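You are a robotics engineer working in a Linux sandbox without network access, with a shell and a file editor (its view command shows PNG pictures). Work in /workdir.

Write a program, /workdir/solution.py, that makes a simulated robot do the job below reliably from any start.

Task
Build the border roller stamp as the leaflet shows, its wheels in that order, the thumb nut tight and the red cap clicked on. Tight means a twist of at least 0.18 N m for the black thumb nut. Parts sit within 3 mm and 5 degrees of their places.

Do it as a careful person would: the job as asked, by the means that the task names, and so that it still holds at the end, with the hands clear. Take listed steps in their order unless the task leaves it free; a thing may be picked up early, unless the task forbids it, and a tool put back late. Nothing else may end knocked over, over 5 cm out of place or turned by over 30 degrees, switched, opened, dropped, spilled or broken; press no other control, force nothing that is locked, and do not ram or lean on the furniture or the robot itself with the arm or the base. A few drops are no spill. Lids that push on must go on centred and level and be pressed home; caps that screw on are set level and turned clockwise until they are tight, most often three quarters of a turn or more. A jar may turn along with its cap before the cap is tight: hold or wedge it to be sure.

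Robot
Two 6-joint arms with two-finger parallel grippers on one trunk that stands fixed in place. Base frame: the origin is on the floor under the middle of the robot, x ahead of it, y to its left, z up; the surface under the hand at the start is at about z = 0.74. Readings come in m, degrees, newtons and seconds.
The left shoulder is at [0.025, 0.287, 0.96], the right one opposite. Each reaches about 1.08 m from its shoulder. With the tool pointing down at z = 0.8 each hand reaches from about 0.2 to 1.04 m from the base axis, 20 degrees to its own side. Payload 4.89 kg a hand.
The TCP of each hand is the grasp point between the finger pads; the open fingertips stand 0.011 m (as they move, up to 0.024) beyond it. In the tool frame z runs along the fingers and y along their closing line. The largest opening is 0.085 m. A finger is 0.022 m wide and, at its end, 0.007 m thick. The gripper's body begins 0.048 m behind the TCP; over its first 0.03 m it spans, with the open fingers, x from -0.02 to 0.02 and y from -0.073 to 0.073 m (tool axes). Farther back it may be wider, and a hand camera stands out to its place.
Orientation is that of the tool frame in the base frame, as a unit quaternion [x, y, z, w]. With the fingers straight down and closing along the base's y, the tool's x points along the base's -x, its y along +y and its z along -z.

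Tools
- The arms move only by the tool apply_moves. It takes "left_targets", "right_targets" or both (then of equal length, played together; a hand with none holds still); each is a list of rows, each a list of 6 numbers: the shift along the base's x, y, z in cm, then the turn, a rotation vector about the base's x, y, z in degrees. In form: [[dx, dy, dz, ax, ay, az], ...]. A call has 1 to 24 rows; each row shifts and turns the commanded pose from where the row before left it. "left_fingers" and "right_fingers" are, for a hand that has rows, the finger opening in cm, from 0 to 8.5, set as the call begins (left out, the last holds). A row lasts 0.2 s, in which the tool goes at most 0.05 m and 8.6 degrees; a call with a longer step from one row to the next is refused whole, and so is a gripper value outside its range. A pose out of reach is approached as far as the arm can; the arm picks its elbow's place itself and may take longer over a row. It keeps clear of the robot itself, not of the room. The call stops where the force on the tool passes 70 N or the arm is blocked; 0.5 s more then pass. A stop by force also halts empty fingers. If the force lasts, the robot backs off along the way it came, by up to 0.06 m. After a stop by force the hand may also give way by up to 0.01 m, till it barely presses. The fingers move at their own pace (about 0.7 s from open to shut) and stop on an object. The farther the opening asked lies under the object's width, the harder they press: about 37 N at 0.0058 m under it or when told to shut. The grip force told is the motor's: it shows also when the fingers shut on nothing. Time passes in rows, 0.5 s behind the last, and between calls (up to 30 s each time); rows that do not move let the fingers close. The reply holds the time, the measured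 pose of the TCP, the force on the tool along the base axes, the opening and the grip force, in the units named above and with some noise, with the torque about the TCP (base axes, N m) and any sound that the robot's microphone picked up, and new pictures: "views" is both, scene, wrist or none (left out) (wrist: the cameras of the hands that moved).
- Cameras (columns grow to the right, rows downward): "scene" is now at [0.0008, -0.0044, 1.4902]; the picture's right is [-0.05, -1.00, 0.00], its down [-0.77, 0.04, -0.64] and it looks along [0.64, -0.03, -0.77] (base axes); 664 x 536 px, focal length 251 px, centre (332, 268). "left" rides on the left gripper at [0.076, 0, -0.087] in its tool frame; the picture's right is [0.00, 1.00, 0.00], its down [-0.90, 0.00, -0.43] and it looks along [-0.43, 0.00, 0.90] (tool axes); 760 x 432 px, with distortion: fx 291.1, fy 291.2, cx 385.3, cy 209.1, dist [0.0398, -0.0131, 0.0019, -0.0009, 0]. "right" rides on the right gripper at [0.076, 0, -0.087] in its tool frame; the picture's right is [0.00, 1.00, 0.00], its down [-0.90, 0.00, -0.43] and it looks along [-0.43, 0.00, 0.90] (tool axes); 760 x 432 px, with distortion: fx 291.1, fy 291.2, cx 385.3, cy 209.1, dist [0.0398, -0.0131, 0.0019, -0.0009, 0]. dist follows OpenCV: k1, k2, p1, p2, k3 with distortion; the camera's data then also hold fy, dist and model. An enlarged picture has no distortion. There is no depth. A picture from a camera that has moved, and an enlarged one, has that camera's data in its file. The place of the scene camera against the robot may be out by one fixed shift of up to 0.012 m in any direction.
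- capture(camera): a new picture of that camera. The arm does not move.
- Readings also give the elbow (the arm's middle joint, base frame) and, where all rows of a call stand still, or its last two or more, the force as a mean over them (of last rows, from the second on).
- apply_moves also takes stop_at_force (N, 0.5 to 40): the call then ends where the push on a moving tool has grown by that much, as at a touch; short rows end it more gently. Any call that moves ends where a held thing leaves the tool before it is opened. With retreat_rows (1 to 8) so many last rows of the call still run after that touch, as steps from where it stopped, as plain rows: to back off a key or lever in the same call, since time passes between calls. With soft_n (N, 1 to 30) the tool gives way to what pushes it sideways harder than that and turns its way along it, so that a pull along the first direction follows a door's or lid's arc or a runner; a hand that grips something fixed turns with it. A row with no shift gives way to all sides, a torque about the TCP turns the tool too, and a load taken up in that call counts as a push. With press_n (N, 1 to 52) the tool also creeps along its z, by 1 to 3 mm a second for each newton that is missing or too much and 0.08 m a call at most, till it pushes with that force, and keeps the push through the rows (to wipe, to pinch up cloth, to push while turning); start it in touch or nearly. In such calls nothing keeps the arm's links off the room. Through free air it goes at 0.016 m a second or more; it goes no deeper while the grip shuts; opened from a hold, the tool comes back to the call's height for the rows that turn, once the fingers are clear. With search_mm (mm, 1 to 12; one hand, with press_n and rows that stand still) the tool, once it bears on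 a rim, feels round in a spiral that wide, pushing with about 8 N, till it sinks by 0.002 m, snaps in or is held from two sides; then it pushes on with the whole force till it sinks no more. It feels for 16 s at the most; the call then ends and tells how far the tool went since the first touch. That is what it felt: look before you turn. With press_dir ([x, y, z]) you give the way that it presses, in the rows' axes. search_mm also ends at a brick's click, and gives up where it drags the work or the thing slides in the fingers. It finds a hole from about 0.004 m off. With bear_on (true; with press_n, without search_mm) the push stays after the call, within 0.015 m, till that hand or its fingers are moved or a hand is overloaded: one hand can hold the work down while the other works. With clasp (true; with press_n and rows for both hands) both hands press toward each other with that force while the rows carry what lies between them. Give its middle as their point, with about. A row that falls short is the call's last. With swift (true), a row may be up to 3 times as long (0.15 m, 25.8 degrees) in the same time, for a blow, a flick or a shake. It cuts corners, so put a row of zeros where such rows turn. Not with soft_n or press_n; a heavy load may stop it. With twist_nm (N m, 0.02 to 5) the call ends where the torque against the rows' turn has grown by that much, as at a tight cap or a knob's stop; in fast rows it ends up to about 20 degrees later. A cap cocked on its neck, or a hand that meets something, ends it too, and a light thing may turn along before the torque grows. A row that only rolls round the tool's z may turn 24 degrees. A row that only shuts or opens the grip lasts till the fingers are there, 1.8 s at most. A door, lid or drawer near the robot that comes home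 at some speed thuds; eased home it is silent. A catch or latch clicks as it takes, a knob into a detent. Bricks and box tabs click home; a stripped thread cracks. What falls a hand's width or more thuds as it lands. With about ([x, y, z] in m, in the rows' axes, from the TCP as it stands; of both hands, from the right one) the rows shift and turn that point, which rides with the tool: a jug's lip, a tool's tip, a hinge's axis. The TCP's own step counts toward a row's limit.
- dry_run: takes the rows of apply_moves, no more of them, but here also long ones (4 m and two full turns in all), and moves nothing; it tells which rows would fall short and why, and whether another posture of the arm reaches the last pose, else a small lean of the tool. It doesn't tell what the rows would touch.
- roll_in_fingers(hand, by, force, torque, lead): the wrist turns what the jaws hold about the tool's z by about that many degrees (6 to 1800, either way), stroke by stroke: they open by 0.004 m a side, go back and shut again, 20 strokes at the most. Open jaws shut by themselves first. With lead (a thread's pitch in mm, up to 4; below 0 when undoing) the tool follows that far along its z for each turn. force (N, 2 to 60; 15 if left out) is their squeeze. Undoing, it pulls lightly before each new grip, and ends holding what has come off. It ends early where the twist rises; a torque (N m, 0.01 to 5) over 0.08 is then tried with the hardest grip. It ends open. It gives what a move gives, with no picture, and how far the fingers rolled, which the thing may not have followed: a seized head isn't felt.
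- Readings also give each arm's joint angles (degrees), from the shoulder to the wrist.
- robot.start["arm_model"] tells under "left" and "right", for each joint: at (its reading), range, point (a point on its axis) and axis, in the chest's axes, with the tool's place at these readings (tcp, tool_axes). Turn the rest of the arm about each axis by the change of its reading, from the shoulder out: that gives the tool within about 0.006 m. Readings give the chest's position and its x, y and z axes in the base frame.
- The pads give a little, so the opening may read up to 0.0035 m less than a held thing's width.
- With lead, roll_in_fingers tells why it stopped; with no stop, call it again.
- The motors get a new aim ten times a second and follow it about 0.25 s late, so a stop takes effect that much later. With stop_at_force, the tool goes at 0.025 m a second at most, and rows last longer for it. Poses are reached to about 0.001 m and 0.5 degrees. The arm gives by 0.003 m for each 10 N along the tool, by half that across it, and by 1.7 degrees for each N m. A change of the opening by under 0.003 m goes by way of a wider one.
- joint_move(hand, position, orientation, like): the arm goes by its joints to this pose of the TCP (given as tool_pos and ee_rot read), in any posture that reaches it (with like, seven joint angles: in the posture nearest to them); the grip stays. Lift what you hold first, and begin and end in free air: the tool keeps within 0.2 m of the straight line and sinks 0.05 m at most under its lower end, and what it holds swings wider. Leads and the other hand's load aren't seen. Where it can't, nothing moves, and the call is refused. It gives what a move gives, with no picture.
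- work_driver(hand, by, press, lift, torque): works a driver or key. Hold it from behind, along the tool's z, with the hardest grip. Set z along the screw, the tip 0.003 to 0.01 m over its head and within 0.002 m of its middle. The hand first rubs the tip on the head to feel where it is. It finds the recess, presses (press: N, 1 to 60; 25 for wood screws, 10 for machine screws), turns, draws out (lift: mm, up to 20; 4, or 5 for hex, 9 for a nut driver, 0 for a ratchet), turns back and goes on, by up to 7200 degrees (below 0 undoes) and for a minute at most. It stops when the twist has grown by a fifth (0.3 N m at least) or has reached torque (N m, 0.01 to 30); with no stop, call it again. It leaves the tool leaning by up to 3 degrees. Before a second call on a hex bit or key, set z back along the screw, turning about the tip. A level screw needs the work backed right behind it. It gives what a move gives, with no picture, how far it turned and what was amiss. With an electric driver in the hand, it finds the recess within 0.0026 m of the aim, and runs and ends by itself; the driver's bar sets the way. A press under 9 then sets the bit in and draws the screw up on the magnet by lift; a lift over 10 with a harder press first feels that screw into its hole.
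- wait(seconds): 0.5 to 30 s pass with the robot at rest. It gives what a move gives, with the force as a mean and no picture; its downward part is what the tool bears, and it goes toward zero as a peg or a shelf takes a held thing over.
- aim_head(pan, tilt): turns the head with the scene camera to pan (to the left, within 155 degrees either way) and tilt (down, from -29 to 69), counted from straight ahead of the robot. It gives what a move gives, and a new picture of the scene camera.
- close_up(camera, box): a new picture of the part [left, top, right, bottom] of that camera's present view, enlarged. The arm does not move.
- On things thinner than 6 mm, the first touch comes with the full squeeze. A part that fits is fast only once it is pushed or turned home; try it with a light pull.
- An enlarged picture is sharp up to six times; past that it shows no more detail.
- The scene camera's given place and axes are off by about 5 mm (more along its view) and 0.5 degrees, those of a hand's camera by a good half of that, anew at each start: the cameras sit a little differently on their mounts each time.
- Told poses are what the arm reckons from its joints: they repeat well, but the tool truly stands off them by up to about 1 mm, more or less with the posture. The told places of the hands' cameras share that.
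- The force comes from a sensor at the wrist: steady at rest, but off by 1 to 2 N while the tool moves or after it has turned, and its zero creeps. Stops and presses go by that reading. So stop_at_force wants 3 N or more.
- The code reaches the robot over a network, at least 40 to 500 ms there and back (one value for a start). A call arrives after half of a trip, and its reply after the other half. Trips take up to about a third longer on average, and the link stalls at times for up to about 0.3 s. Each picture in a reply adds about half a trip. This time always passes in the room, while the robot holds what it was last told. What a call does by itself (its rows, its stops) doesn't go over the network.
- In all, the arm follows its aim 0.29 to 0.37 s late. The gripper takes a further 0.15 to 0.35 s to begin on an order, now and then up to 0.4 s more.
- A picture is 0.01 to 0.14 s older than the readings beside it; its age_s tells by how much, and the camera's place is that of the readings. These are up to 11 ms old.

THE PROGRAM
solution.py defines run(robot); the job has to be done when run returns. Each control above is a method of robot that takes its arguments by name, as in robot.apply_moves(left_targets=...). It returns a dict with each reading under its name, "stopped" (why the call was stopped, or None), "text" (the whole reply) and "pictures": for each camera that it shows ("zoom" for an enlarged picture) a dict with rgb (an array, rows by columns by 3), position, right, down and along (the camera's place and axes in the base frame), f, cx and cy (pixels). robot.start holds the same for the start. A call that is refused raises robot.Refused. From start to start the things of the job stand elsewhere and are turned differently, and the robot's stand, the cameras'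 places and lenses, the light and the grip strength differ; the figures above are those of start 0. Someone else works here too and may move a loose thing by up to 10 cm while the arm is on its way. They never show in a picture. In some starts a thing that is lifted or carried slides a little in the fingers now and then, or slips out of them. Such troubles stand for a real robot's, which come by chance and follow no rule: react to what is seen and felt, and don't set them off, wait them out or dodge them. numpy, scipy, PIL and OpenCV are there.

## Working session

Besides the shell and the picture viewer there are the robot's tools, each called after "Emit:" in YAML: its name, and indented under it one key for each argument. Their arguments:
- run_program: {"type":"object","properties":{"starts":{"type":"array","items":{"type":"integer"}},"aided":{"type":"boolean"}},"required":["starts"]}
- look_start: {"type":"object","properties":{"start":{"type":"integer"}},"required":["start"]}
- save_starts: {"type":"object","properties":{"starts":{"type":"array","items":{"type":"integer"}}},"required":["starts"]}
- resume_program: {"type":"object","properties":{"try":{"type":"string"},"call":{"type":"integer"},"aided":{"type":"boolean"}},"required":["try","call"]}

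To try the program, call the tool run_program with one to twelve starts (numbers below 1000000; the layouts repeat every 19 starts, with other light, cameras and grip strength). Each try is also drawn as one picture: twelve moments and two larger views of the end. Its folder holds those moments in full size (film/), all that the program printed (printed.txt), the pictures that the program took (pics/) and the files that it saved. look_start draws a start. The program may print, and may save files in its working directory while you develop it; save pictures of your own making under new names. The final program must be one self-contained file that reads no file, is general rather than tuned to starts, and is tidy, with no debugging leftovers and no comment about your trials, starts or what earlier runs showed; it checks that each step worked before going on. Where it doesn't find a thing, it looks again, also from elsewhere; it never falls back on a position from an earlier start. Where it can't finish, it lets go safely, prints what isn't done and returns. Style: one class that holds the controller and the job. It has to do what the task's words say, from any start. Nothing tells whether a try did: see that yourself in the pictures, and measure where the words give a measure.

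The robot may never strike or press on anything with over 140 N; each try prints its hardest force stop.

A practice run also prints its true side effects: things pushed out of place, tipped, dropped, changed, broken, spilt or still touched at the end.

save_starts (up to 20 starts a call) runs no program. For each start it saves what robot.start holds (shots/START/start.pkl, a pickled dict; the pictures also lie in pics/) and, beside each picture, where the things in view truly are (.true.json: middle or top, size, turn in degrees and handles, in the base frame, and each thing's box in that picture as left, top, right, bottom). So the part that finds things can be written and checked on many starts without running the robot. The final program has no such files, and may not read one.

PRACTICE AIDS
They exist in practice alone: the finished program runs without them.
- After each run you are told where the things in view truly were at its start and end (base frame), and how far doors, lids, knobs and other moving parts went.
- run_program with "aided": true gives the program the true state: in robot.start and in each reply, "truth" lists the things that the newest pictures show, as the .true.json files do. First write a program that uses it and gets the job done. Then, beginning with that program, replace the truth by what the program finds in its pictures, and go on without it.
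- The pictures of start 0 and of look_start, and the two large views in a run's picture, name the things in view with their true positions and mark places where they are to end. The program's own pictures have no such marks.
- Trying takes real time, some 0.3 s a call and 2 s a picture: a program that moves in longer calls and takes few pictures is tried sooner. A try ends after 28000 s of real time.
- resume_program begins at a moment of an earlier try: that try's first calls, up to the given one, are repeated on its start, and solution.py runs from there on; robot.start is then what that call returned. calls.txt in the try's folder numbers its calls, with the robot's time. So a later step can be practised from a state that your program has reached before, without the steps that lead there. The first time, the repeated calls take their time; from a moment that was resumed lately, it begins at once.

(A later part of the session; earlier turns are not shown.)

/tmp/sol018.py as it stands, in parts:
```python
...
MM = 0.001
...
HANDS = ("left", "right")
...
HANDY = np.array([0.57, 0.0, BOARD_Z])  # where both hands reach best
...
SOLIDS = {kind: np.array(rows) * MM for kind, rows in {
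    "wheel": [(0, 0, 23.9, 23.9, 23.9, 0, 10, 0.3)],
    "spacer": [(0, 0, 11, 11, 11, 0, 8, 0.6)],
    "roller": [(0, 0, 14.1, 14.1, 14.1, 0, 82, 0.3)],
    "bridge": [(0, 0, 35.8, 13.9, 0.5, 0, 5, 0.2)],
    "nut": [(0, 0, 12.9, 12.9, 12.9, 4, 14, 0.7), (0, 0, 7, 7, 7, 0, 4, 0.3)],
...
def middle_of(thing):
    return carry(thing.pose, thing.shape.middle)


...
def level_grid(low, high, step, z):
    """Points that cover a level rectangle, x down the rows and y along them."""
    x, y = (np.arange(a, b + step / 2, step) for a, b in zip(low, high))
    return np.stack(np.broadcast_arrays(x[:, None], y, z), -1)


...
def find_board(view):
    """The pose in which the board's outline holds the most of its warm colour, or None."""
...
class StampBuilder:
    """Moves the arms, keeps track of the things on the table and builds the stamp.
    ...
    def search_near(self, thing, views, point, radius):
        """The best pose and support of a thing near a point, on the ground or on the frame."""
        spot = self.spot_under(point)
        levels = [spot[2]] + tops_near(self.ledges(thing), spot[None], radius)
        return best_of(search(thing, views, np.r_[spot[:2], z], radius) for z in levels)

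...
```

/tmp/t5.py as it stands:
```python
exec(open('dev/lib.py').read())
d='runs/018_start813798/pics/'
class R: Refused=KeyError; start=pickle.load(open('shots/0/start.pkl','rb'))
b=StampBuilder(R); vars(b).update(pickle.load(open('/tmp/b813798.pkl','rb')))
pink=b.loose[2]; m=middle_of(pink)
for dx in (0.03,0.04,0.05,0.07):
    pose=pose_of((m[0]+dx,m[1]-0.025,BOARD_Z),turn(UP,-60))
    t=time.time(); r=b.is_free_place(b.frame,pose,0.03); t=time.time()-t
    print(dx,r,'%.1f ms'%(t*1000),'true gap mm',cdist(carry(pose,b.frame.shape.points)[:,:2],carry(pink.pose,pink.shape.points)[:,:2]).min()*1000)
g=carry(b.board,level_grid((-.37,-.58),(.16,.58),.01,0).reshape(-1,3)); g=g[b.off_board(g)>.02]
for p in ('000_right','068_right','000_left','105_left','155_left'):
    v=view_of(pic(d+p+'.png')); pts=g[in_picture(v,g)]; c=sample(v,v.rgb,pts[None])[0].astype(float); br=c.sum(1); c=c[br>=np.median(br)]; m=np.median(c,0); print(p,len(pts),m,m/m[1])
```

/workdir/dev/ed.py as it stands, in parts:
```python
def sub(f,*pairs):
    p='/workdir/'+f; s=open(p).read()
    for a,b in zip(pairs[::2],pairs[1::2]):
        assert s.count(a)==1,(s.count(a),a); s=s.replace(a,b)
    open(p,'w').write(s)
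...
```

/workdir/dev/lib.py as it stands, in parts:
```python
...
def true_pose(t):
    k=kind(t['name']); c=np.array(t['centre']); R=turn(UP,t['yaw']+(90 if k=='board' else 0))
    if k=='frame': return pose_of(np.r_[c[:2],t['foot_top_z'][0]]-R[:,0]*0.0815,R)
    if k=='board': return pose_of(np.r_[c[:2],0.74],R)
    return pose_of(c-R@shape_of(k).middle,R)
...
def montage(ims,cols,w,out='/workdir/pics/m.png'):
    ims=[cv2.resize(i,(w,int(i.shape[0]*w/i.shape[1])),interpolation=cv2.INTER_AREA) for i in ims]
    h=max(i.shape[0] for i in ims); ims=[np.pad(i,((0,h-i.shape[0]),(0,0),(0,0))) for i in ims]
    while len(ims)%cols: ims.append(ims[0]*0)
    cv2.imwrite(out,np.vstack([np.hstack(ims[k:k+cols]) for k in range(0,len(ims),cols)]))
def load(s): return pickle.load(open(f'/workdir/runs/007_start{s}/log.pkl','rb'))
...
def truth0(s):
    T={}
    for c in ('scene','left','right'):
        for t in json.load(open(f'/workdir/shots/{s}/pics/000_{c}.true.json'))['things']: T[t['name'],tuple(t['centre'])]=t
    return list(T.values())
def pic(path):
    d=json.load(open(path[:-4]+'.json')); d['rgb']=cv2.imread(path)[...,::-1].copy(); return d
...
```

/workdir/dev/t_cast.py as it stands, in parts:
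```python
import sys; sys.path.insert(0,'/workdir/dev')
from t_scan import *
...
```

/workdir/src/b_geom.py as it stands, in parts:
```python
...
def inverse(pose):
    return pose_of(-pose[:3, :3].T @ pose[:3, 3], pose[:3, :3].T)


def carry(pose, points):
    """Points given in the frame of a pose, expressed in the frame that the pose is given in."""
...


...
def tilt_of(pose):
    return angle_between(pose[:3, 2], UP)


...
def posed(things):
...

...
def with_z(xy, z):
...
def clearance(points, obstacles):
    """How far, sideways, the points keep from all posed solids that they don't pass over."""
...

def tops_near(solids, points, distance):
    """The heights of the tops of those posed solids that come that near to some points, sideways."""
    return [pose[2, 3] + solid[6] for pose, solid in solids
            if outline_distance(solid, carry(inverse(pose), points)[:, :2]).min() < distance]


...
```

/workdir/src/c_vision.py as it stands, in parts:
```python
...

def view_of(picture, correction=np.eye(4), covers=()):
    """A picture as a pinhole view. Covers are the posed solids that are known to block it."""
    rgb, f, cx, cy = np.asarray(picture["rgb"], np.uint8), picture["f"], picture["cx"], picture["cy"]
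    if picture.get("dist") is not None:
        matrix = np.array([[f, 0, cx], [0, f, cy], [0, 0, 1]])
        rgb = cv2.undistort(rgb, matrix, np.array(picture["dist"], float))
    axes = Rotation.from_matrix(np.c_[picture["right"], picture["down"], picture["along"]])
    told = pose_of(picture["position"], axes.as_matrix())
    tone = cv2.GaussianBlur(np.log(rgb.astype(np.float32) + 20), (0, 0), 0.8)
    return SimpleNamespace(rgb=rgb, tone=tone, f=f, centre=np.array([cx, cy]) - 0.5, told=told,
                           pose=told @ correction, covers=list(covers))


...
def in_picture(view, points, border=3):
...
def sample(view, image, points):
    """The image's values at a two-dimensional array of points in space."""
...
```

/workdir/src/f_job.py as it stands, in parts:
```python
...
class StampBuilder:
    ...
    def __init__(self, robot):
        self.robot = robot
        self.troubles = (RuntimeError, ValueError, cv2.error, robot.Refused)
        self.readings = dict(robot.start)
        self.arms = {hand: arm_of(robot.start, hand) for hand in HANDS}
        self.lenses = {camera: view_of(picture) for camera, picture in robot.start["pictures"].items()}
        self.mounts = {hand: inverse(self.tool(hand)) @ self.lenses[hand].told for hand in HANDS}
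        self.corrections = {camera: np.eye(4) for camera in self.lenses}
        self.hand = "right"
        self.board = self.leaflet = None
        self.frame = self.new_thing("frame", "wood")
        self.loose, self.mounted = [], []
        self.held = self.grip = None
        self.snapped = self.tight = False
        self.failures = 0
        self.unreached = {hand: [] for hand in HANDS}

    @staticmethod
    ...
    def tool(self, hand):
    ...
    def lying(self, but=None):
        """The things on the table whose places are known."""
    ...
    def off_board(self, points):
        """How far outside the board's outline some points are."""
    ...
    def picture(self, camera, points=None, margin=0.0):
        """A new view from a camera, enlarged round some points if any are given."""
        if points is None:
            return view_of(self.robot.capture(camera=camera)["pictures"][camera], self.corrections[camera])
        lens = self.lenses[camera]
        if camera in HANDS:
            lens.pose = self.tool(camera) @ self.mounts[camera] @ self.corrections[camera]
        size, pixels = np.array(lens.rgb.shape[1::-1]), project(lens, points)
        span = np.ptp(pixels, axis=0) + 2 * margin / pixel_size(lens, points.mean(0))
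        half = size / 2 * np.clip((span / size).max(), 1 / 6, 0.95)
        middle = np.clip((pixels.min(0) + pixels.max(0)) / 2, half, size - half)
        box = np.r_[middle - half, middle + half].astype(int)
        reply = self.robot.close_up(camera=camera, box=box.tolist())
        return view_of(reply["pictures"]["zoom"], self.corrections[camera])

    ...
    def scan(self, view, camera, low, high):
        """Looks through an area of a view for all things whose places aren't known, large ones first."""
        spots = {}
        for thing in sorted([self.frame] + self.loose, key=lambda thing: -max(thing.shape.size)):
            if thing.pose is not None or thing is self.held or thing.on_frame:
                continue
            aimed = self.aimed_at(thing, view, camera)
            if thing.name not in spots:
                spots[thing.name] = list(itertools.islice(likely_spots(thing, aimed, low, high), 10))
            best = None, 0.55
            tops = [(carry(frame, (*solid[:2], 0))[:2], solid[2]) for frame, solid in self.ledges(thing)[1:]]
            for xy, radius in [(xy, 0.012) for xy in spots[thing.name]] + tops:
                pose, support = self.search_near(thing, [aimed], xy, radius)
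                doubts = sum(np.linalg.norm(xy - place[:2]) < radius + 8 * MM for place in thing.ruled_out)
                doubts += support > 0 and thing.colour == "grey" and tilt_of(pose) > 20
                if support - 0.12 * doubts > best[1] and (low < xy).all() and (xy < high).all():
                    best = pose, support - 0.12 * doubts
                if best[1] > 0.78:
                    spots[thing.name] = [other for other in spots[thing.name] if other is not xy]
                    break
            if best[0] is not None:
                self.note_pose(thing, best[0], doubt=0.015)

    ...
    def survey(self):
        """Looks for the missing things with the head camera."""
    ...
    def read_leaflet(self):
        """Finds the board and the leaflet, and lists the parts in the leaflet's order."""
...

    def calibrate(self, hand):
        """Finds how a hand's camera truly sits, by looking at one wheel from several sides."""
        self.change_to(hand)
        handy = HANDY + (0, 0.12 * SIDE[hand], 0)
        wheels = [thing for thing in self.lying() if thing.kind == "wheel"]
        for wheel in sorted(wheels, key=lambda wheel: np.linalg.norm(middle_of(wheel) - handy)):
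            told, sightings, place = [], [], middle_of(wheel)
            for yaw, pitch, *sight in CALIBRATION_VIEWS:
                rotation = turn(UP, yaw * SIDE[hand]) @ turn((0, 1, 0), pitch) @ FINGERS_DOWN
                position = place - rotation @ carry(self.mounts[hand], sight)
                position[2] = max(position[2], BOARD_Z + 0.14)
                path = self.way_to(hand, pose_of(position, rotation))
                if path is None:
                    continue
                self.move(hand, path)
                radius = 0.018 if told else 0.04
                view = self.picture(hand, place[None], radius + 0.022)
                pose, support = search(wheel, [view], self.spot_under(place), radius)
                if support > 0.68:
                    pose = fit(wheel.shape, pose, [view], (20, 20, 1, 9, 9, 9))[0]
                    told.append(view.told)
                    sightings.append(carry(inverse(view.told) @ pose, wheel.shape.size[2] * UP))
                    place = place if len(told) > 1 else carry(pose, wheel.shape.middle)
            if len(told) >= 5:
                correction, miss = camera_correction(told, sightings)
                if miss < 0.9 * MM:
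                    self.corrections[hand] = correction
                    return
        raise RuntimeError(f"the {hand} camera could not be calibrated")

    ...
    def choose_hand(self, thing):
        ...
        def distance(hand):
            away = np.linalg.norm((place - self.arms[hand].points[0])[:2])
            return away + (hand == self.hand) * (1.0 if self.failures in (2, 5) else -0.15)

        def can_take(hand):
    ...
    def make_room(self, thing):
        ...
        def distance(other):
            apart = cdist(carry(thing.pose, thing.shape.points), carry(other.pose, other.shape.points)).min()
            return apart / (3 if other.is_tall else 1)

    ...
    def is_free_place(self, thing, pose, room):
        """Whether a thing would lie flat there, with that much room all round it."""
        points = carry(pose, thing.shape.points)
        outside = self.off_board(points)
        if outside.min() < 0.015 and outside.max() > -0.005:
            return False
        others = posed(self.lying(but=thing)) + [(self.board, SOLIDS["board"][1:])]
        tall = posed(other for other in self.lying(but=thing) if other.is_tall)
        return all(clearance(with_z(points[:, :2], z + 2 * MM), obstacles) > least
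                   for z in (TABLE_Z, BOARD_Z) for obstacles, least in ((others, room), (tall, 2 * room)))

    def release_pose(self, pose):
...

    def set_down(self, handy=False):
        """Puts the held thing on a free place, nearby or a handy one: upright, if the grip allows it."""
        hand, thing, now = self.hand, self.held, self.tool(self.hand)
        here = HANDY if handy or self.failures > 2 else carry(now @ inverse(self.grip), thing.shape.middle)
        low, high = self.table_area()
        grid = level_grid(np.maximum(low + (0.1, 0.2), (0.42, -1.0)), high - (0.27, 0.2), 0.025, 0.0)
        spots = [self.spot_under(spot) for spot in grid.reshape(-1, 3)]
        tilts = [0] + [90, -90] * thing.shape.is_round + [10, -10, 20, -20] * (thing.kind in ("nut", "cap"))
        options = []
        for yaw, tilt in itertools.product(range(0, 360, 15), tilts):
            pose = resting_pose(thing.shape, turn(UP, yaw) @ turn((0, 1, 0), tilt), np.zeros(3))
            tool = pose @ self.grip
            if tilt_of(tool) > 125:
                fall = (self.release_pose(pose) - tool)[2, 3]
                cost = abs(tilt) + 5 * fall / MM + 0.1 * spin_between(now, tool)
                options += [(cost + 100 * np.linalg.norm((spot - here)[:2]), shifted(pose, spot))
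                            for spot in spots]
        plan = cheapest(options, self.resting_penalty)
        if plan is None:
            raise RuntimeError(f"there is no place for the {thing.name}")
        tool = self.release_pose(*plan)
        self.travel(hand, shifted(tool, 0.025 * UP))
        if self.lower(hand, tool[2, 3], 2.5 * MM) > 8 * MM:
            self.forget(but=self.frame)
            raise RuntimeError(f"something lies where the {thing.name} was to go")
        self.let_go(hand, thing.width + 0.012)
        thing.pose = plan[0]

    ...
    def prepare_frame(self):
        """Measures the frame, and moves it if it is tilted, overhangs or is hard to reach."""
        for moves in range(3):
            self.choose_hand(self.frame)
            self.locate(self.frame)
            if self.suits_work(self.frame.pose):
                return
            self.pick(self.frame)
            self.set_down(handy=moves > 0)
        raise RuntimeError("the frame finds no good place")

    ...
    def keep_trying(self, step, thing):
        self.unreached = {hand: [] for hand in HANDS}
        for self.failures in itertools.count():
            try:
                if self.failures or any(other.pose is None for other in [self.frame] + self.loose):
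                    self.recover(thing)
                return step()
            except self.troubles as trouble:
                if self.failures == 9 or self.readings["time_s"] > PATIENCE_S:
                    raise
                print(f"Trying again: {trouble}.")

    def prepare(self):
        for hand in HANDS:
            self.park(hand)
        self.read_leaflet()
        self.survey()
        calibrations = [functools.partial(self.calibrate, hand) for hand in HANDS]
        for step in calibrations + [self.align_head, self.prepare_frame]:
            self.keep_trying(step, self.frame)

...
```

```bash
cd /workdir && cat dev/ed.py && cat > /tmp/e1.py <<'E'
import sys; sys.path.insert(0,'/workdir/dev')
from ed import *
sub('src/c_vision.py',
'''def view_of(picture, correction=np.eye(4), covers=()):
    """A picture as a pinhole view. Covers are the posed solids that are known to block it."""
    rgb, f, cx, cy = np.asarray(picture["rgb"], np.uint8), picture["f"], picture["cx"], picture["cy"]
''','''def view_of(picture, correction=np.eye(4), gains=1.0, covers=()):
    """A picture as a pinhole view. Covers are the posed solids that are known to block it."""
    rgb = np.uint8(np.clip(np.multiply(picture["rgb"], gains) + 0.5, 0, 255))
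    f, cx, cy = picture["f"], picture["cx"], picture["cy"]
''')
sub('src/b_geom.py',
'''def tops_near(''','''def distance_from_above(points, thing):
    """About how far some points are from a thing, seen from above."""
    return cdist(points[::3, :2], carry(thing.pose, thing.shape.points[::3])[:, :2]).min()


def tops_near(''')
sub('src/f_job.py',
'''        self.corrections = {camera: np.eye(4) for camera in self.lenses}
''','''        self.corrections = {camera: np.eye(4) for camera in self.lenses}
        self.gains = {camera: np.ones(3) for camera in self.lenses}
''',
'''        self.failures = 0
''','''        self.failures, self.failed_hands = 0, []
''',
'''        if points is None:
            return view_of(self.robot.capture(camera=camera)["pictures"][camera], self.corrections[camera])
        lens = self.lenses[camera]
''','''        lens, calibration = self.lenses[camera], (self.corrections[camera], self.gains[camera])
        if points is None:
            return view_of(self.robot.capture(camera=camera)["pictures"][camera], *calibration)
''',
'''view_of(reply["pictures"]["zoom"], self.corrections[camera])''','''view_of(reply["pictures"]["zoom"], *calibration)''',
'''    def calibrate(self, hand):
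''','''    def balance_colours(self):
        """Finds each camera's colour cast from how it shows the grey table round the board."""
        points = carry(self.board, level_grid((-0.37, -0.58), (0.16, 0.58), 0.01, 0.0))
        table = self.off_board(points) > 0.02
        for camera, lens in self.lenses.items():
            rgb = sample(lens, lens.rgb, points)
            greys = rgb[table & in_picture(lens, points) & (rgb.min(2) > 50) & (rgb.max(2) < 250)]
            if len(greys) > 100:
                grey = np.median(greys[np.argsort(greys.sum(1))[len(greys) // 2:]], axis=0)
                self.gains[camera] = np.clip(grey.mean() / grey, 0.65, 1.5)

    def calibrate(self, hand):
''',
'''        self.read_leaflet()
        self.survey()
''','''        self.read_leaflet()
        self.balance_colours()
        self.survey()
''',
'''                doubts = sum(np.linalg.norm(xy - place[:2]) < radius + 8 * MM for place in thing.ruled_out)
                doubts += support > 0 and thing.colour == "grey" and tilt_of(pose) > 20
''','''                misses = sum(np.linalg.norm(xy - place[:2]) < radius + 8 * MM for place in thing.ruled_out)
                doubts = min(misses, 2) + (support > 0 and thing.colour == "grey" and tilt_of(pose) > 20)
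''',
'''            return away + (hand == self.hand) * (1.0 if self.failures in (2, 5) else -0.15)
''','''            return away - 0.15 * (hand == self.hand) + self.failed_hands.count(hand) // 2
''',
'''            apart = cdist(carry(thing.pose, thing.shape.points), carry(other.pose, other.shape.points)).min()
''','''            apart = distance_from_above(carry(thing.pose, thing.shape.points), other)
''',
'''        others = posed(self.lying(but=thing)) + [(self.board, SOLIDS["board"][1:])]
        tall = posed(other for other in self.lying(but=thing) if other.is_tall)
        return all(clearance(with_z(points[:, :2], z + 2 * MM), obstacles) > least
                   for z in (TABLE_Z, BOARD_Z) for obstacles, least in ((others, room), (tall, 2 * room)))
''','''        if clearance(with_z(points[:, :2], BOARD_Z + 2 * MM), [(self.board, SOLIDS["board"][1:])]) < room:
            return False
        return all(distance_from_above(points, other) > room * (2 if other.is_tall else 1)
                   for other in self.lying(but=thing))
''',
'''    def set_down(self, handy=False):
        """Puts the held thing on a free place, nearby or a handy one: upright, if the grip allows it."""
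        hand, thing, now = self.hand, self.held, self.tool(self.hand)
        here = HANDY if handy or self.failures > 2 else carry(now @ inverse(self.grip), thing.shape.middle)
''','''    def set_down(self, near=None):
        """Puts the held thing on a free place near a point: upright, if the grip allows it."""
        hand, thing, now = self.hand, self.held, self.tool(self.hand)
        if near is None:
            near = HANDY if self.failures > 2 else carry(now @ inverse(self.grip), thing.shape.middle)
''',
'''(spot - here)''','''(spot - near)''',
'''        for moves in range(3):
''','''        for near in (None, HANDY + (0, 0.1, 0), HANDY - (0, 0.1, 0)):
''',
'''self.set_down(handy=moves > 0)''','''self.set_down(near)''',
'''        self.unreached = {hand: [] for hand in HANDS}
        for self.failures in''','''        self.unreached, self.failed_hands = {hand: [] for hand in HANDS}, []
        for self.failures in''',
'''                print(f"Trying again: {trouble}.")
''','''                self.failed_hands.append(self.hand)
                print(f"Trying again: {trouble}.")
''')
E
python3 /tmp/e1.py && ./mk.sh && python3 /tmp/t5.py | head -4; grep -n "view_of(" src/*.py dev/t_*.py | head -20; cat dev/t_mock.py | head -80
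```

```text
def sub(f,*pairs):
    p='/workdir/'+f; s=open(p).read()
    for a,b in zip(pairs[::2],pairs[1::2]):
        assert s.count(a)==1,(s.count(a),a); s=s.replace(a,b)
    open(p,'w').write(s)
def redef(f,name,text):
    import re
    p='/workdir/'+f; s=open(p).read()
    m=re.search(r'^( *)def %s\(.*?\n(?=\n+\1?\S|\Z)'%name,s,re.S|re.M); assert m,name
    open(p,'w').write(s[:m.start()]+text.strip('\n')+'\n'+s[m.end():])
1753 solution.py
0.03 False 0.2 ms true gap mm 1.2847885542286361
0.04 False 0.9 ms true gap mm 0.497863894711736
0.05 False 0.9 ms true gap mm 6.6736395741420536
0.07 False 0.8 ms true gap mm 24.534751039448473
src/c_vision.py:5:def view_of(picture, correction=np.eye(4), gains=1.0, covers=()):
src/d_find.py:28:    return view_of({"rgb": rgb / inner[..., None], "f": (eye[2] - TABLE_Z) / step, "cx": cx, "cy": cy,
src/f_job.py:17:        self.lenses = {camera: view_of(picture) for camera, picture in robot.start["pictures"].items()}
src/f_job.py:235:            return view_of(self.robot.capture(camera=camera)["pictures"][camera], *calibration)
src/f_job.py:244:        return view_of(reply["pictures"]["zoom"], *calibration)
dev/t_cal.py:10:            v=view_of(l); best=(None,0)
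dev/t_cast.py:9:    wide=view_of(P(sorted(glob.glob(f'/workdir/runs/{run}/pics/*scene.png'))[-1],g)); z=view_of(P(sorted(glob.glob(f'/workdir/runs/{run}/pics/*zoom.png'))[0],g))
dev/t_cast.py:11:    b.forget(); b.scan(top_view([view_of(P(f,g),b.corrections['scene']) for f in surveys(run)[0]],low,high+(.1,0)),'scene',low,high)
dev/t_col.py:8:            t=l['target']; k=kind(t['name']); sh=shape_of(k); v=view_of(l,C[s,l['hand']])
dev/t_dims.py:7:            t=l['target']; k=kind(t['name']); sh=shape_of(k); V=[view_of(x,C[s,l['hand']]) for x in (L[i-1],l)]
dev/t_dims.py:14:            t=[x for x in L[0]['truth'] if 'frame' in x['name']][0]; V=[view_of(x,C[s,l['hand']]) for x in L[i:i+3]]
dev/t_dims2.py:11:            t=l['target']; k=kind(t['name']); sh=shape_of(k); V=[crop(view_of(x,C[s,h]),sh,true_pose(t)) for x in (L[i-1],l)]
dev/t_dims2.py:16:            t=[x for x in L[0]['truth'] if 'frame' in x['name']][0]; V=[crop(view_of(x,C[s,h]),shape_of('frame'),true_pose(t)) for x in L[i:i+3]]
dev/t_hand.py:7:            t=l.get('target') or [t for t in l['truth'] if 'frame' in t['name']][0]; th=thing_of(t['name']); v=view_of(l,C[s,l['hand']]); t0=time.time()
dev/t_leaf.py:4:    T,L=pickle.load(open(f'scene{s}.pkl','rb')); v=view_of(L[7])
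dev/t_leaf.py:5:    tv=top_view([view_of(l) for l in L if l['tag']=='tile'],np.array([0.30,-0.58]),np.array([1.02,0.58])); b=find_board(tv)
dev/t_plan.py:8:    b.board=true_pose([t for t in T if 'board' in t['name']][0]); b.leaflet=find_leaflet(view_of(L[7]),b.board)
dev/t_scan.py:12:    v=top_view([view_of(pic(f),b.corrections['scene']) for f in surveys(run)[0]],low,high+(.1,0))
dev/t_survey.py:5:    v=top_view([view_of(l) for l in L if l['tag']=='tile'],LOW,HIGH)
dev/t_survey.py:7:    lv=view_of(L[7]); lf=find_leaflet(lv,b); q=0; o=read_wheel_order(lv,lf)
from lib import *
import lib, copy
def layout(seed, b):
    rng=np.random.default_rng(seed); U=rng.uniform
    b.board=pose_of((U(.65,.77),U(-.07,.05),.74),turn(UP,U(-2,2)))
    b.leaflet=resting_pose(shape_of('leaflet'),b.board[:3,:3]@turn(UP,-90)@turn((1,0,0),60),carry(b.board,(U(.245,.275),U(-.05,.05),0)))
    for level,c in enumerate(WHEEL_COLOURS): b.loose+=[b.new_thing('wheel',c,level),b.new_thing('spacer','grey',level)]
    b.loose[-1:]=itertools.starmap(b.new_thing,(("roller","black"),("bridge","grey"),("nut","black"),("cap","red")))
    b.loose[-3].pose=b.board@pose_of((.07,-.215,.017),turn(UP,-90))
    for th in [b.frame]+b.loose:
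        while th.pose is None:
            xy=b.board[:2,3]+((U(-.22,.12),U(-.3,.3)) if th is b.frame else (U(-.32,.33),U(-.46,.46)))
            if not .4<np.hypot(*xy)<1.04 or xy[0]<.34: continue
            tilt=90*(th.kind in('nut','cap','roller') and U()<SIDEP); tilt*=1+(seed>=100 and seed%2 and th.kind!='roller'); R=turn(UP,U(0,360))@turn((0,1,0),tilt)
            p=resting_pose(th.shape,R,b.spot_under(xy)); pts=carry(p,th.shape.points); o=b.off_board(pts)
            if o.min()<0 and pts[:,2].min()<.745:
                if th.kind in('wheel','spacer'):
                    e=np.array([b.off_board(np.r_[xy+d,0])-b.off_board(np.r_[xy,0]) for d in np.eye(2)*1e-4]+[0]); R=turn(np.cross(UP,e),17 if th.kind=='wheel' else 45)
                    p=resting_pose(th.shape,R,b.spot_under(xy))
                elif th is b.frame: p=shifted(p,.009*UP)
                else: continue
            pts=carry(p,th.shape.points)
            if min(clearance(with_z(pts[:,:2],z),posed(b.lying())+[(b.board,SOLIDS['board'][1:])]) for z in(.743,.752,.76))<GAP: continue
            l=pts-b.leaflet[:3,3]
            if ((abs(l[:,1])<.21+.025)&(l[:,0]>-.075-.025)).any(): continue
            th.pose=p
    for th in [b.frame]+b.loose: th.true=th.pose
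class Mock(StampBuilder):
    def command(s,hand,rows,gap=None,**k):
        r=s.readings; t=s.tool(hand)
        if gap is not None:
            r[hand+'_finger_gap']=min(gap,.085); r[hand+'_grip_force']=0
            if gap==0: r[hand+'_finger_gap']=(s.target if hand==s.hand else s.frame).width; r[hand+'_grip_force']=30
        for i,row in enumerate(np.array(rows,float)):
            if not row.any(): continue
            t=pose_of(t[:3,3]+row[:3]/100,cv2.Rodrigues(np.radians(row[3:]))[0]@t[:3,:3])
            if i%3==0:
                if not reaching(s.arms[hand],t): s.note.add(f'unreachable {hand} {t[:3,3]} {t[:3,2]}')
                if clearance(s.swept_points(hand,t,s.gap(hand)),[(s.leaflet,SOLIDS['round the leaflet']),(s.board,SOLIDS['walls'])]+posed(x for x in s.lying(s.target) if x is not s.frame))<-.001: s.note.add('COLLISION '+s.target.name)
        put(s,hand,t)
    def locate(s,th):
        s.target=th; s.hover_over(th); th.pose=th.true
        v=s.lenses[s.hand]; v.told=v.pose=s.tool(s.hand)@s.mounts[s.hand]; c=covered(s.aimed_at(th,v,s.hand),carry(th.pose,th.shape.points)).mean()
        if c>.3: s.note.add(f'{th.name} covered {c:.1f}')
    def look_at(s,th,*a):
        v=s.lenses[s.hand]; v.told=v.pose=s.tool(s.hand)@s.mounts[s.hand]; c=covered(s.aimed_at(th,v,s.hand),carry(th.pose,th.shape.points)).mean()
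        if c>.5: s.note.add(f'{th.name} covered2 {c:.1f}')
    def refresh(s,*a): return True
    def measure_grip(s): pass
    def measure_frame(s,*a): pass
    def survey(s):
        s.park(s.hand)
        for th in [s.frame]+s.loose:
            if th is not s.held and not th.on_frame: th.pose=th.true
    def set_down(s,**k):
        th=s.held; g=s.grip; super().set_down(**k); t=tilt_of(th.pose); drop=((s.tool(s.hand)@inverse(g))-th.pose)[2,3]
        if t<45: th.pose=resting_pose(th.shape,levelled(th.pose,th.shape.middle)[:3,:3],s.spot_under(middle_of(th)))
        th.true=th.pose; s.ev.append(f'{th.kind[:3]}↓{t:.0f}°{drop/MM:.0f}')
    def height_over_seat(s,part,e):
        s.rise(s.hand); s.snapped=True; above=s.frame.pose@pose_of(part.seat)
        for tool in sorted([s.lookout(above@pose_of(rotation=turn(UP,y)@FINGERS_DOWN)) for y in range(0,360,90)],key=lambda t:spin_between(s.tool(s.hand),t))[:3]:
            p=s.way_to(s.hand,tool)
            if p: s.move(s.hand,p); return 0
        raise RuntimeError('no look')
    def run_nut_down(s,*a): s.tight=True
lib.fit=lambda sh,p,*a,**k:(p,1.0)
SIDEP=.3; GAP=.015
def make(seed):
    class R: Refused=ZeroDivisionError; start=pickle.load(open('/workdir/shots/0/start.pkl','rb'))
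    b=Mock(R); b.note=set(); b.ev=[]; layout(seed,b); b.target=b.frame
    for h in HANDS: put(b,h,b.parked(h))
    return b
def play(b):
    lib.print=lambda t: 'anew' in t or b.ev.append(t[18:-1])
    b.keep_trying(b.prepare_frame,b.frame)
    for part in list(b.loose): b.keep_trying(functools.partial(b.install,part),part)
if __name__=='__main__':
  for seed in range(*map(int,sys.argv[1:3])) if len(sys.argv)==3 else map(int,sys.argv[1].split(',')):
    b=make(seed); t0=time.time()
    try: play(b); res='ok'
```

```bash
cd /workdir && sed -i 's/def set_down(s,\*\*k):/def set_down(s,*a):/; s/super().set_down(\*\*k)/super().set_down(*a)/' dev/t_mock.py && (cd dev && (timeout 560 python3 t_mock.py 200 216 > /tmp/mock1.txt 2>&1 &) ) ; cat > /tmp/t6.py <<'E'
exec(open('dev/lib.py').read())
d='runs/018_start813798/pics/'
class R: Refused=KeyError; start=pickle.load(open('shots/0/start.pkl','rb'))
b=StampBuilder(R); vars(b).update(pickle.load(open('/tmp/b813798.pkl','rb')))
b.lenses={'scene':view_of(pic(d+'004_scene.png')),'left':view_of(pic(d+'000_left.png')),'right':view_of(pic(d+'000_right.png'))}
b.balance_colours(); print(b.gains)
ims=[]
for k in ('084','094','108','119'):
    for g in (1.0,b.gains['right']):
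        v=view_of(pic(d+k+'_zoom.png'),gains=g)
        p,s=b.search_near(b.frame,[v],middle_of(b.frame)-(.012,0,0),0.02); print(k,round(s,2),None if p is None else middle_of(SimpleNamespace(pose=p,shape=b.frame.shape))*1000)
        if k=='084': ims.append(v.rgb[...,::-1])
for g in (1.0,b.gains['right']): ims.append(view_of(pic(d+'068_right.png'),gains=g).rgb[...,::-1])
montage(ims,2,600)
E
python3 /tmp/t6.py
```

```text
{'scene': array([0.98, 1.  , 1.02]), 'right': array([1.24, 0.97, 0.86]), 'left': array([0.98, 1.  , 1.02])}
084 0.0 None
084 0.94 [557.96   5.03 799.08]
094 0.1 [555.94   3.73 801.29]
094 0.87 [555.89   4.79 800.15]
108 0.0 None
108 0.85 [555.58   3.81 800.08]
119 0.0 None
119 0.82 [554.92   2.09 798.43]
```

View /workdir/pics/m.png

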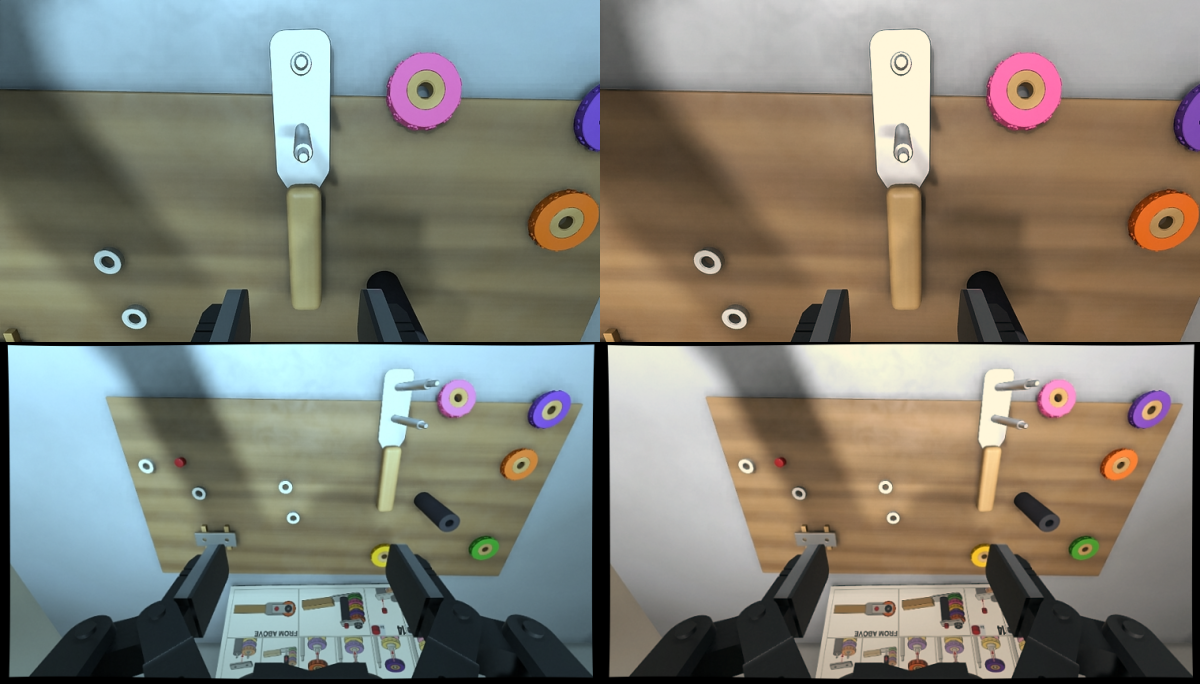

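Emit:
save_starts:
  starts: [2001,2002,2003,2004,2005,2006,2007,2008,2009,2010,2011,2012,2013,2014,2015,2016,2017,2018,2019,2020]

```text
shots/2001: start.pkl, pics/000_scene.true.json, pics/000_right.true.json, pics/000_left.true.json
shots/2002: start.pkl, pics/000_scene.true.json, pics/000_right.true.json, pics/000_left.true.json
shots/2003: start.pkl, pics/000_scene.true.json, pics/000_right.true.json, pics/000_left.true.json
shots/2004: start.pkl, pics/000_scene.true.json, pics/000_right.true.json, pics/000_left.true.json
shots/2005: start.pkl, pics/000_scene.true.json, pics/000_right.true.json, pics/000_left.true.json
shots/2006: start.pkl, pics/000_scene.true.json, pics/000_right.true.json, pics/000_left.true.json
shots/2007: start.pkl, pics/000_scene.true.json, pics/000_right.true.json, pics/000_left.true.json
shots/2008: start.pkl, pics/000_scene.true.json, pics/000_right.true.json, pics/000_left.true.json
shots/2009: start.pkl, pics/000_scene.true.json, pics/000_right.true.json, pics/000_left.true.json
shots/2010: start.pkl, pics/000_scene.true.json, pics/000_right.true.json, pics/000_left.true.json
shots/2011: start.pkl, pics/000_scene.true.json, pics/000_right.true.json, pics/000_left.true.json
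shots/2012: start.pkl, pics/000_scene.true.json, pics/000_right.true.json, pics/000_left.true.json
shots/2013: start.pkl, pics/000_scene.true.json, pics/000_right.true.json, pics/000_left.true.json
shots/2014: start.pkl, pics/000_scene.true.json, pics/000_right.true.json, pics/000_left.true.json
shots/2015: start.pkl, pics/000_scene.true.json, pics/000_right.true.json, pics/000_left.true.json
shots/2016: start.pkl, pics/000_scene.true.json, pics/000_right.true.json, pics/000_left.true.json
shots/2017: start.pkl, pics/000_scene.true.json, pics/000_right.true.json, pics/000_left.true.json
shots/2018: start.pkl, pics/000_scene.true.json, pics/000_right.true.json, pics/000_left.true.json
shots/2019: start.pkl, pics/000_scene.true.json, pics/000_right.true.json, pics/000_left.true.json
shots/2020: start.pkl, pics/000_scene.true.json, pics/000_right.true.json, pics/000_left.true.json
```

```bash
cd /workdir; cat /tmp/mock1.txt; ls shots
```

```text
200 60s ok |  
201 77s ok | fra↓0°0 
202 31s ok | cap↓20°4 
203 62s ok | fra↓0°0, nut↓90°7, nut↓10°1 
0
1
2
2001
2002
2003
2004
2005
2006
2007
2008
2009
2010
2011
2012
2013
2014
2015
2016
2017
2018
2019
2020
3
4
5
6
7
```

Emit:
save_starts:
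  starts: [2021,2022,2023,2024,2025,2026,2027,2028,2029,2030,2031,2032,2033,2034,2035,2036,2037,2038,2039,2040]

```text
shots/2021: start.pkl, pics/000_scene.true.json, pics/000_right.true.json, pics/000_left.true.json
shots/2022: start.pkl, pics/000_scene.true.json, pics/000_right.true.json, pics/000_left.true.json
shots/2023: start.pkl, pics/000_scene.true.json, pics/000_right.true.json, pics/000_left.true.json
shots/2024: start.pkl, pics/000_scene.true.json, pics/000_right.true.json, pics/000_left.true.json
shots/2025: start.pkl, pics/000_scene.true.json, pics/000_right.true.json, pics/000_left.true.json
shots/2026: start.pkl, pics/000_scene.true.json, pics/000_right.true.json, pics/000_left.true.json
shots/2027: start.pkl, pics/000_scene.true.json, pics/000_right.true.json, pics/000_left.true.json
shots/2028: start.pkl, pics/000_scene.true.json, pics/000_right.true.json, pics/000_left.true.json
shots/2029: start.pkl, pics/000_scene.true.json, pics/000_right.true.json, pics/000_left.true.json
shots/2030: start.pkl, pics/000_scene.true.json, pics/000_right.true.json, pics/000_left.true.json
shots/2031: start.pkl, pics/000_scene.true.json, pics/000_right.true.json, pics/000_left.true.json
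shots/2032: start.pkl, pics/000_scene.true.json, pics/000_right.true.json, pics/000_left.true.json
shots/2033: start.pkl, pics/000_scene.true.json, pics/000_right.true.json, pics/000_left.true.json
shots/2034: start.pkl, pics/000_scene.true.json, pics/000_right.true.json, pics/000_left.true.json
shots/2035: start.pkl, pics/000_scene.true.json, pics/000_right.true.json, pics/000_left.true.json
shots/2036: start.pkl, pics/000_scene.true.json, pics/000_right.true.json, pics/000_left.true.json
shots/2037: start.pkl, pics/000_scene.true.json, pics/000_right.true.json, pics/000_left.true.json
shots/2038: start.pkl, pics/000_scene.true.json, pics/000_right.true.json, pics/000_left.true.json
shots/2039: start.pkl, pics/000_scene.true.json, pics/000_right.true.json, pics/000_left.true.json
shots/2040: start.pkl, pics/000_scene.true.json, pics/000_right.true.json, pics/000_left.true.json
```

Emit:
save_starts:
  starts: [2041,2042,2043,2044,2045,2046,2047,2048,2049,2050,2051,2052,2053,2054,2055,2056,2057,2058,2059,2060]

```text
shots/2041: start.pkl, pics/000_scene.true.json, pics/000_right.true.json, pics/000_left.true.json
shots/2042: start.pkl, pics/000_scene.true.json, pics/000_right.true.json, pics/000_left.true.json
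shots/2043: start.pkl, pics/000_scene.true.json, pics/000_right.true.json, pics/000_left.true.json
shots/2044: start.pkl, pics/000_scene.true.json, pics/000_right.true.json, pics/000_left.true.json
shots/2045: start.pkl, pics/000_scene.true.json, pics/000_right.true.json, pics/000_left.true.json
shots/2046: start.pkl, pics/000_scene.true.json, pics/000_right.true.json, pics/000_left.true.json
shots/2047: start.pkl, pics/000_scene.true.json, pics/000_right.true.json, pics/000_left.true.json
shots/2048: start.pkl, pics/000_scene.true.json, pics/000_right.true.json, pics/000_left.true.json
shots/2049: start.pkl, pics/000_scene.true.json, pics/000_right.true.json, pics/000_left.true.json
shots/2050: start.pkl, pics/000_scene.true.json, pics/000_right.true.json, pics/000_left.true.json
shots/2051: start.pkl, pics/000_scene.true.json, pics/000_right.true.json, pics/000_left.true.json
shots/2052: start.pkl, pics/000_scene.true.json, pics/000_right.true.json, pics/000_left.true.json
shots/2053: start.pkl, pics/000_scene.true.json, pics/000_right.true.json, pics/000_left.true.json
shots/2054: start.pkl, pics/000_scene.true.json, pics/000_right.true.json, pics/000_left.true.json
shots/2055: start.pkl, pics/000_scene.true.json, pics/000_right.true.json, pics/000_left.true.json
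shots/2056: start.pkl, pics/000_scene.true.json, pics/000_right.true.json, pics/000_left.true.json
shots/2057: start.pkl, pics/000_scene.true.json, pics/000_right.true.json, pics/000_left.true.json
shots/2058: start.pkl, pics/000_scene.true.json, pics/000_right.true.json, pics/000_left.true.json
shots/2059: start.pkl, pics/000_scene.true.json, pics/000_right.true.json, pics/000_left.true.json
shots/2060: start.pkl, pics/000_scene.true.json, pics/000_right.true.json, pics/000_left.true.json
```

Emit:
save_starts:
  starts: [2061,2062,2063,2064,2065,2066,2067,2068,2069,2070,2071,2072,2073,2074,2075,2076,2077,2078,2079,2080]

```text
shots/2061: start.pkl, pics/000_scene.true.json, pics/000_right.true.json, pics/000_left.true.json
shots/2062: start.pkl, pics/000_scene.true.json, pics/000_right.true.json, pics/000_left.true.json
shots/2063: start.pkl, pics/000_scene.true.json, pics/000_right.true.json, pics/000_left.true.json
shots/2064: start.pkl, pics/000_scene.true.json, pics/000_right.true.json, pics/000_left.true.json
shots/2065: start.pkl, pics/000_scene.true.json, pics/000_right.true.json, pics/000_left.true.json
shots/2066: start.pkl, pics/000_scene.true.json, pics/000_right.true.json, pics/000_left.true.json
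shots/2067: start.pkl, pics/000_scene.true.json, pics/000_right.true.json, pics/000_left.true.json
shots/2068: start.pkl, pics/000_scene.true.json, pics/000_right.true.json, pics/000_left.true.json
shots/2069: start.pkl, pics/000_scene.true.json, pics/000_right.true.json, pics/000_left.true.json
shots/2070: start.pkl, pics/000_scene.true.json, pics/000_right.true.json, pics/000_left.true.json
shots/2071: start.pkl, pics/000_scene.true.json, pics/000_right.true.json, pics/000_left.true.json
shots/2072: start.pkl, pics/000_scene.true.json, pics/000_right.true.json, pics/000_left.true.json
shots/2073: start.pkl, pics/000_scene.true.json, pics/000_right.true.json, pics/000_left.true.json
shots/2074: start.pkl, pics/000_scene.true.json, pics/000_right.true.json, pics/000_left.true.json
shots/2075: start.pkl, pics/000_scene.true.json, pics/000_right.true.json, pics/000_left.true.json
shots/2076: start.pkl, pics/000_scene.true.json, pics/000_right.true.json, pics/000_left.true.json
shots/2077: start.pkl, pics/000_scene.true.json, pics/000_right.true.json, pics/000_left.true.json
shots/2078: start.pkl, pics/000_scene.true.json, pics/000_right.true.json, pics/000_left.true.json
shots/2079: start.pkl, pics/000_scene.true.json, pics/000_right.true.json, pics/000_left.true.json
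shots/2080: start.pkl, pics/000_scene.true.json, pics/000_right.true.json, pics/000_left.true.json
```

Emit:
save_starts:
  starts: [2081,2082,2083,2084,2085,2086,2087,2088,2089,2090,2091,2092,2093,2094,2095,2096,2097,2098,2099,2100]

```text
shots/2081: start.pkl, pics/000_scene.true.json, pics/000_right.true.json, pics/000_left.true.json
shots/2082: start.pkl, pics/000_scene.true.json, pics/000_right.true.json, pics/000_left.true.json
shots/2083: start.pkl, pics/000_scene.true.json, pics/000_right.true.json, pics/000_left.true.json
shots/2084: start.pkl, pics/000_scene.true.json, pics/000_right.true.json, pics/000_left.true.json
shots/2085: start.pkl, pics/000_scene.true.json, pics/000_right.true.json, pics/000_left.true.json
shots/2086: start.pkl, pics/000_scene.true.json, pics/000_right.true.json, pics/000_left.true.json
shots/2087: start.pkl, pics/000_scene.true.json, pics/000_right.true.json, pics/000_left.true.json
shots/2088: start.pkl, pics/000_scene.true.json, pics/000_right.true.json, pics/000_left.true.json
shots/2089: start.pkl, pics/000_scene.true.json, pics/000_right.true.json, pics/000_left.true.json
shots/2090: start.pkl, pics/000_scene.true.json, pics/000_right.true.json, pics/000_left.true.json
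shots/2091: start.pkl, pics/000_scene.true.json, pics/000_right.true.json, pics/000_left.true.json
shots/2092: start.pkl, pics/000_scene.true.json, pics/000_right.true.json, pics/000_left.true.json
shots/2093: start.pkl, pics/000_scene.true.json, pics/000_right.true.json, pics/000_left.true.json
shots/2094: start.pkl, pics/000_scene.true.json, pics/000_right.true.json, pics/000_left.true.json
shots/2095: start.pkl, pics/000_scene.true.json, pics/000_right.true.json, pics/000_left.true.json
shots/2096: start.pkl, pics/000_scene.true.json, pics/000_right.true.json, pics/000_left.true.json
shots/2097: start.pkl, pics/000_scene.true.json, pics/000_right.true.json, pics/000_left.true.json
shots/2098: start.pkl, pics/000_scene.true.json, pics/000_right.true.json, pics/000_left.true.json
shots/2099: start.pkl, pics/000_scene.true.json, pics/000_right.true.json, pics/000_left.true.json
shots/2100: start.pkl, pics/000_scene.true.json, pics/000_right.true.json, pics/000_left.true.json
```

```bash
cd /workdir && cat /tmp/mock1.txt; cat > dev/t_cams.py <<'E'
exec(open('/workdir/dev/lib.py').read())
rows=[]
for s in range(2001,2101):
    class R: Refused=KeyError; start=pickle.load(open(f'/workdir/shots/{s}/start.pkl','rb'))
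    b=StampBuilder(R); b.board=find_board(b.lenses['scene'])
    tb=[t for t in truth0(s) if 'board' in t['name']]
    err=None if b.board is None else np.linalg.norm(b.board[:2,3]-tb[0]['centre'][:2])*1000
    if err is None or err>35: print(s,'board',err); b.board=true_pose(tb[0])
    b.balance_colours()
    for c,l in b.lenses.items():
        raw=np.float32(R.start['pictures'][c]['rgb']); g=raw.mean(2)
        hp=cv2.filter2D(raw[...,1],-1,np.float32([[1,-2,1],[-2,4,-2],[1,-2,1]]))/6
        m=(g>60)&(g<240); noise=np.sqrt(np.mean(np.sort(hp[m]**2)[:int(m.sum()*.8)]))/.66
        def gm(x): return np.hypot(cv2.Sobel(x,-1,1,0),cv2.Sobel(x,-1,0,1))
        a,bb=gm(g),gm(cv2.GaussianBlur(g,(0,0),2)); top=bb>np.percentile(bb,99.5); sharp=np.percentile(a[top]/bb[top],80)
        rows.append((s,c,np.log(b.gains[c]).std(),np.median(g[g>35]),(raw.max(2)>252).mean(),noise,sharp,b.gains[c]))
pickle.dump(rows,open('/tmp/cams.pkl','wb'))
for k,n in ((2,'cast'),(3,'bright'),(4,'clip'),(5,'noise'),(6,'sharp')):
    r=sorted(rows,key=lambda x:x[k]); print(n,np.percentile([x[k] for x in r],(5,50,95)))
    for part in (r[:5],r[-8:]): print('   ',[(x[0],x[1][0],round(float(x[k]),2)) for x in part])
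E
python3 dev/t_cams.py
```

```text
200 60s ok |  
201 77s ok | fra↓0°0 
202 31s ok | cap↓20°4 
203 62s ok | fra↓0°0, nut↓90°7, nut↓10°1 
204 55s ok | fra↓0°0 
205 45s ok | spa↓0°0 
206 43s ok | fra↓0°0, nut↓10°1 
207 31s ok |  
208 75s ok | fra↓0°0 
209 68s ok | fra↓0°0, cap↓90°13, cap↓20°4, cap↓0°-0 Traceback (most recent call last):
  File "/workdir/dev/t_cams.py", line 7, in <module>
    err=None if b.board is None else np.linalg.norm(b.board[:2,3]-tb[0]['centre'][:2])*1000
                                                                  ~~^^^
IndexError: list index out of range
```

```bash
cd /workdir && sed -i 's/err=None if b.board is None else np/err=None if b.board is None else 0 if not tb else np/' dev/t_cams.py && python3 dev/t_cams.py
```

```text
cast [0.01 0.02 0.07]
    [(2052, 'l', 0.0), (2075, 's', 0.0), (2018, 's', 0.0), (2077, 'r', 0.0), (2043, 's', 0.0)]
    [(2029, 'l', 0.08), (2046, 'l', 0.08), (2059, 'r', 0.09), (2074, 's', 0.09), (2097, 'r', 0.09), (2099, 'l', 0.09), (2011, 'l', 0.1), (2036, 'l', 0.11)]
bright [ 94.32 114.33 140.35]
    [(2036, 's', 81.33), (2058, 'l', 82.0), (2009, 'l', 84.0), (2064, 's', 86.33), (2100, 'l', 88.0)]
    [(2007, 'r', 149.33), (2029, 'r', 149.67), (2026, 'r', 153.0), (2025, 'r', 155.0), (2004, 'r', 157.0), (2065, 'r', 159.0), (2092, 'r', 159.67), (2035, 'r', 161.0)]
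clip [0.   0.01 0.09]
    [(2001, 'r', 0.0), (2006, 's', 0.0), (2007, 'l', 0.0), (2009, 'l', 0.0), (2010, 'l', 0.0)]
    [(2022, 's', 0.12), (2040, 'l', 0.12), (2092, 'r', 0.12), (2051, 's', 0.13), (2004, 'r', 0.13), (2065, 'r', 0.13), (2068, 's', 0.14), (2035, 'r', 0.18)]
noise [0.45 0.71 1.21]
    [(2062, 'l', 0.42), (2052, 'r', 0.42), (2079, 'l', 0.42), (2048, 'r', 0.43), (2019, 'r', 0.43)]
    [(2086, 's', 1.28), (2002, 's', 1.32), (2044, 's', 1.35), (2015, 's', 1.35), (2026, 's', 1.38), (2016, 's', 1.4), (2081, 's', 1.4), (2065, 's', 1.44)]
sharp [2.12 2.64 3.1 ]
    [(2044, 'l', 1.92), (2066, 'l', 1.93), (2087, 'l', 1.95), (2088, 'l', 1.98), (2092, 'r', 1.99)]
    [(2100, 's', 3.19), (2080, 's', 3.19), (2047, 's', 3.2), (2081, 's', 3.2), (2057, 's', 3.22), (2092, 's', 3.23), (2065, 's', 3.24), (2009, 's', 3.31)]
```

```bash
cd /workdir && python3 - <<'E'
exec(open('/workdir/dev/lib.py').read())
ims=[]
for s,c in ((2036,'left'),(2036,'scene'),(2074,'scene'),(2035,'right'),(2068,'scene'),(2044,'left'),(2092,'right'),(2065,'scene'),(2011,'left')):
    im=cv2.imread(f'shots/{s}/pics/000_{c}.png')[:432]; cv2.putText(im,f'{s} {c} L{s%19}',(5,25),0,.9,(0,255,255),2); ims.append(im)
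montage(ims,3,500)
E
```

```text
(no output)
```

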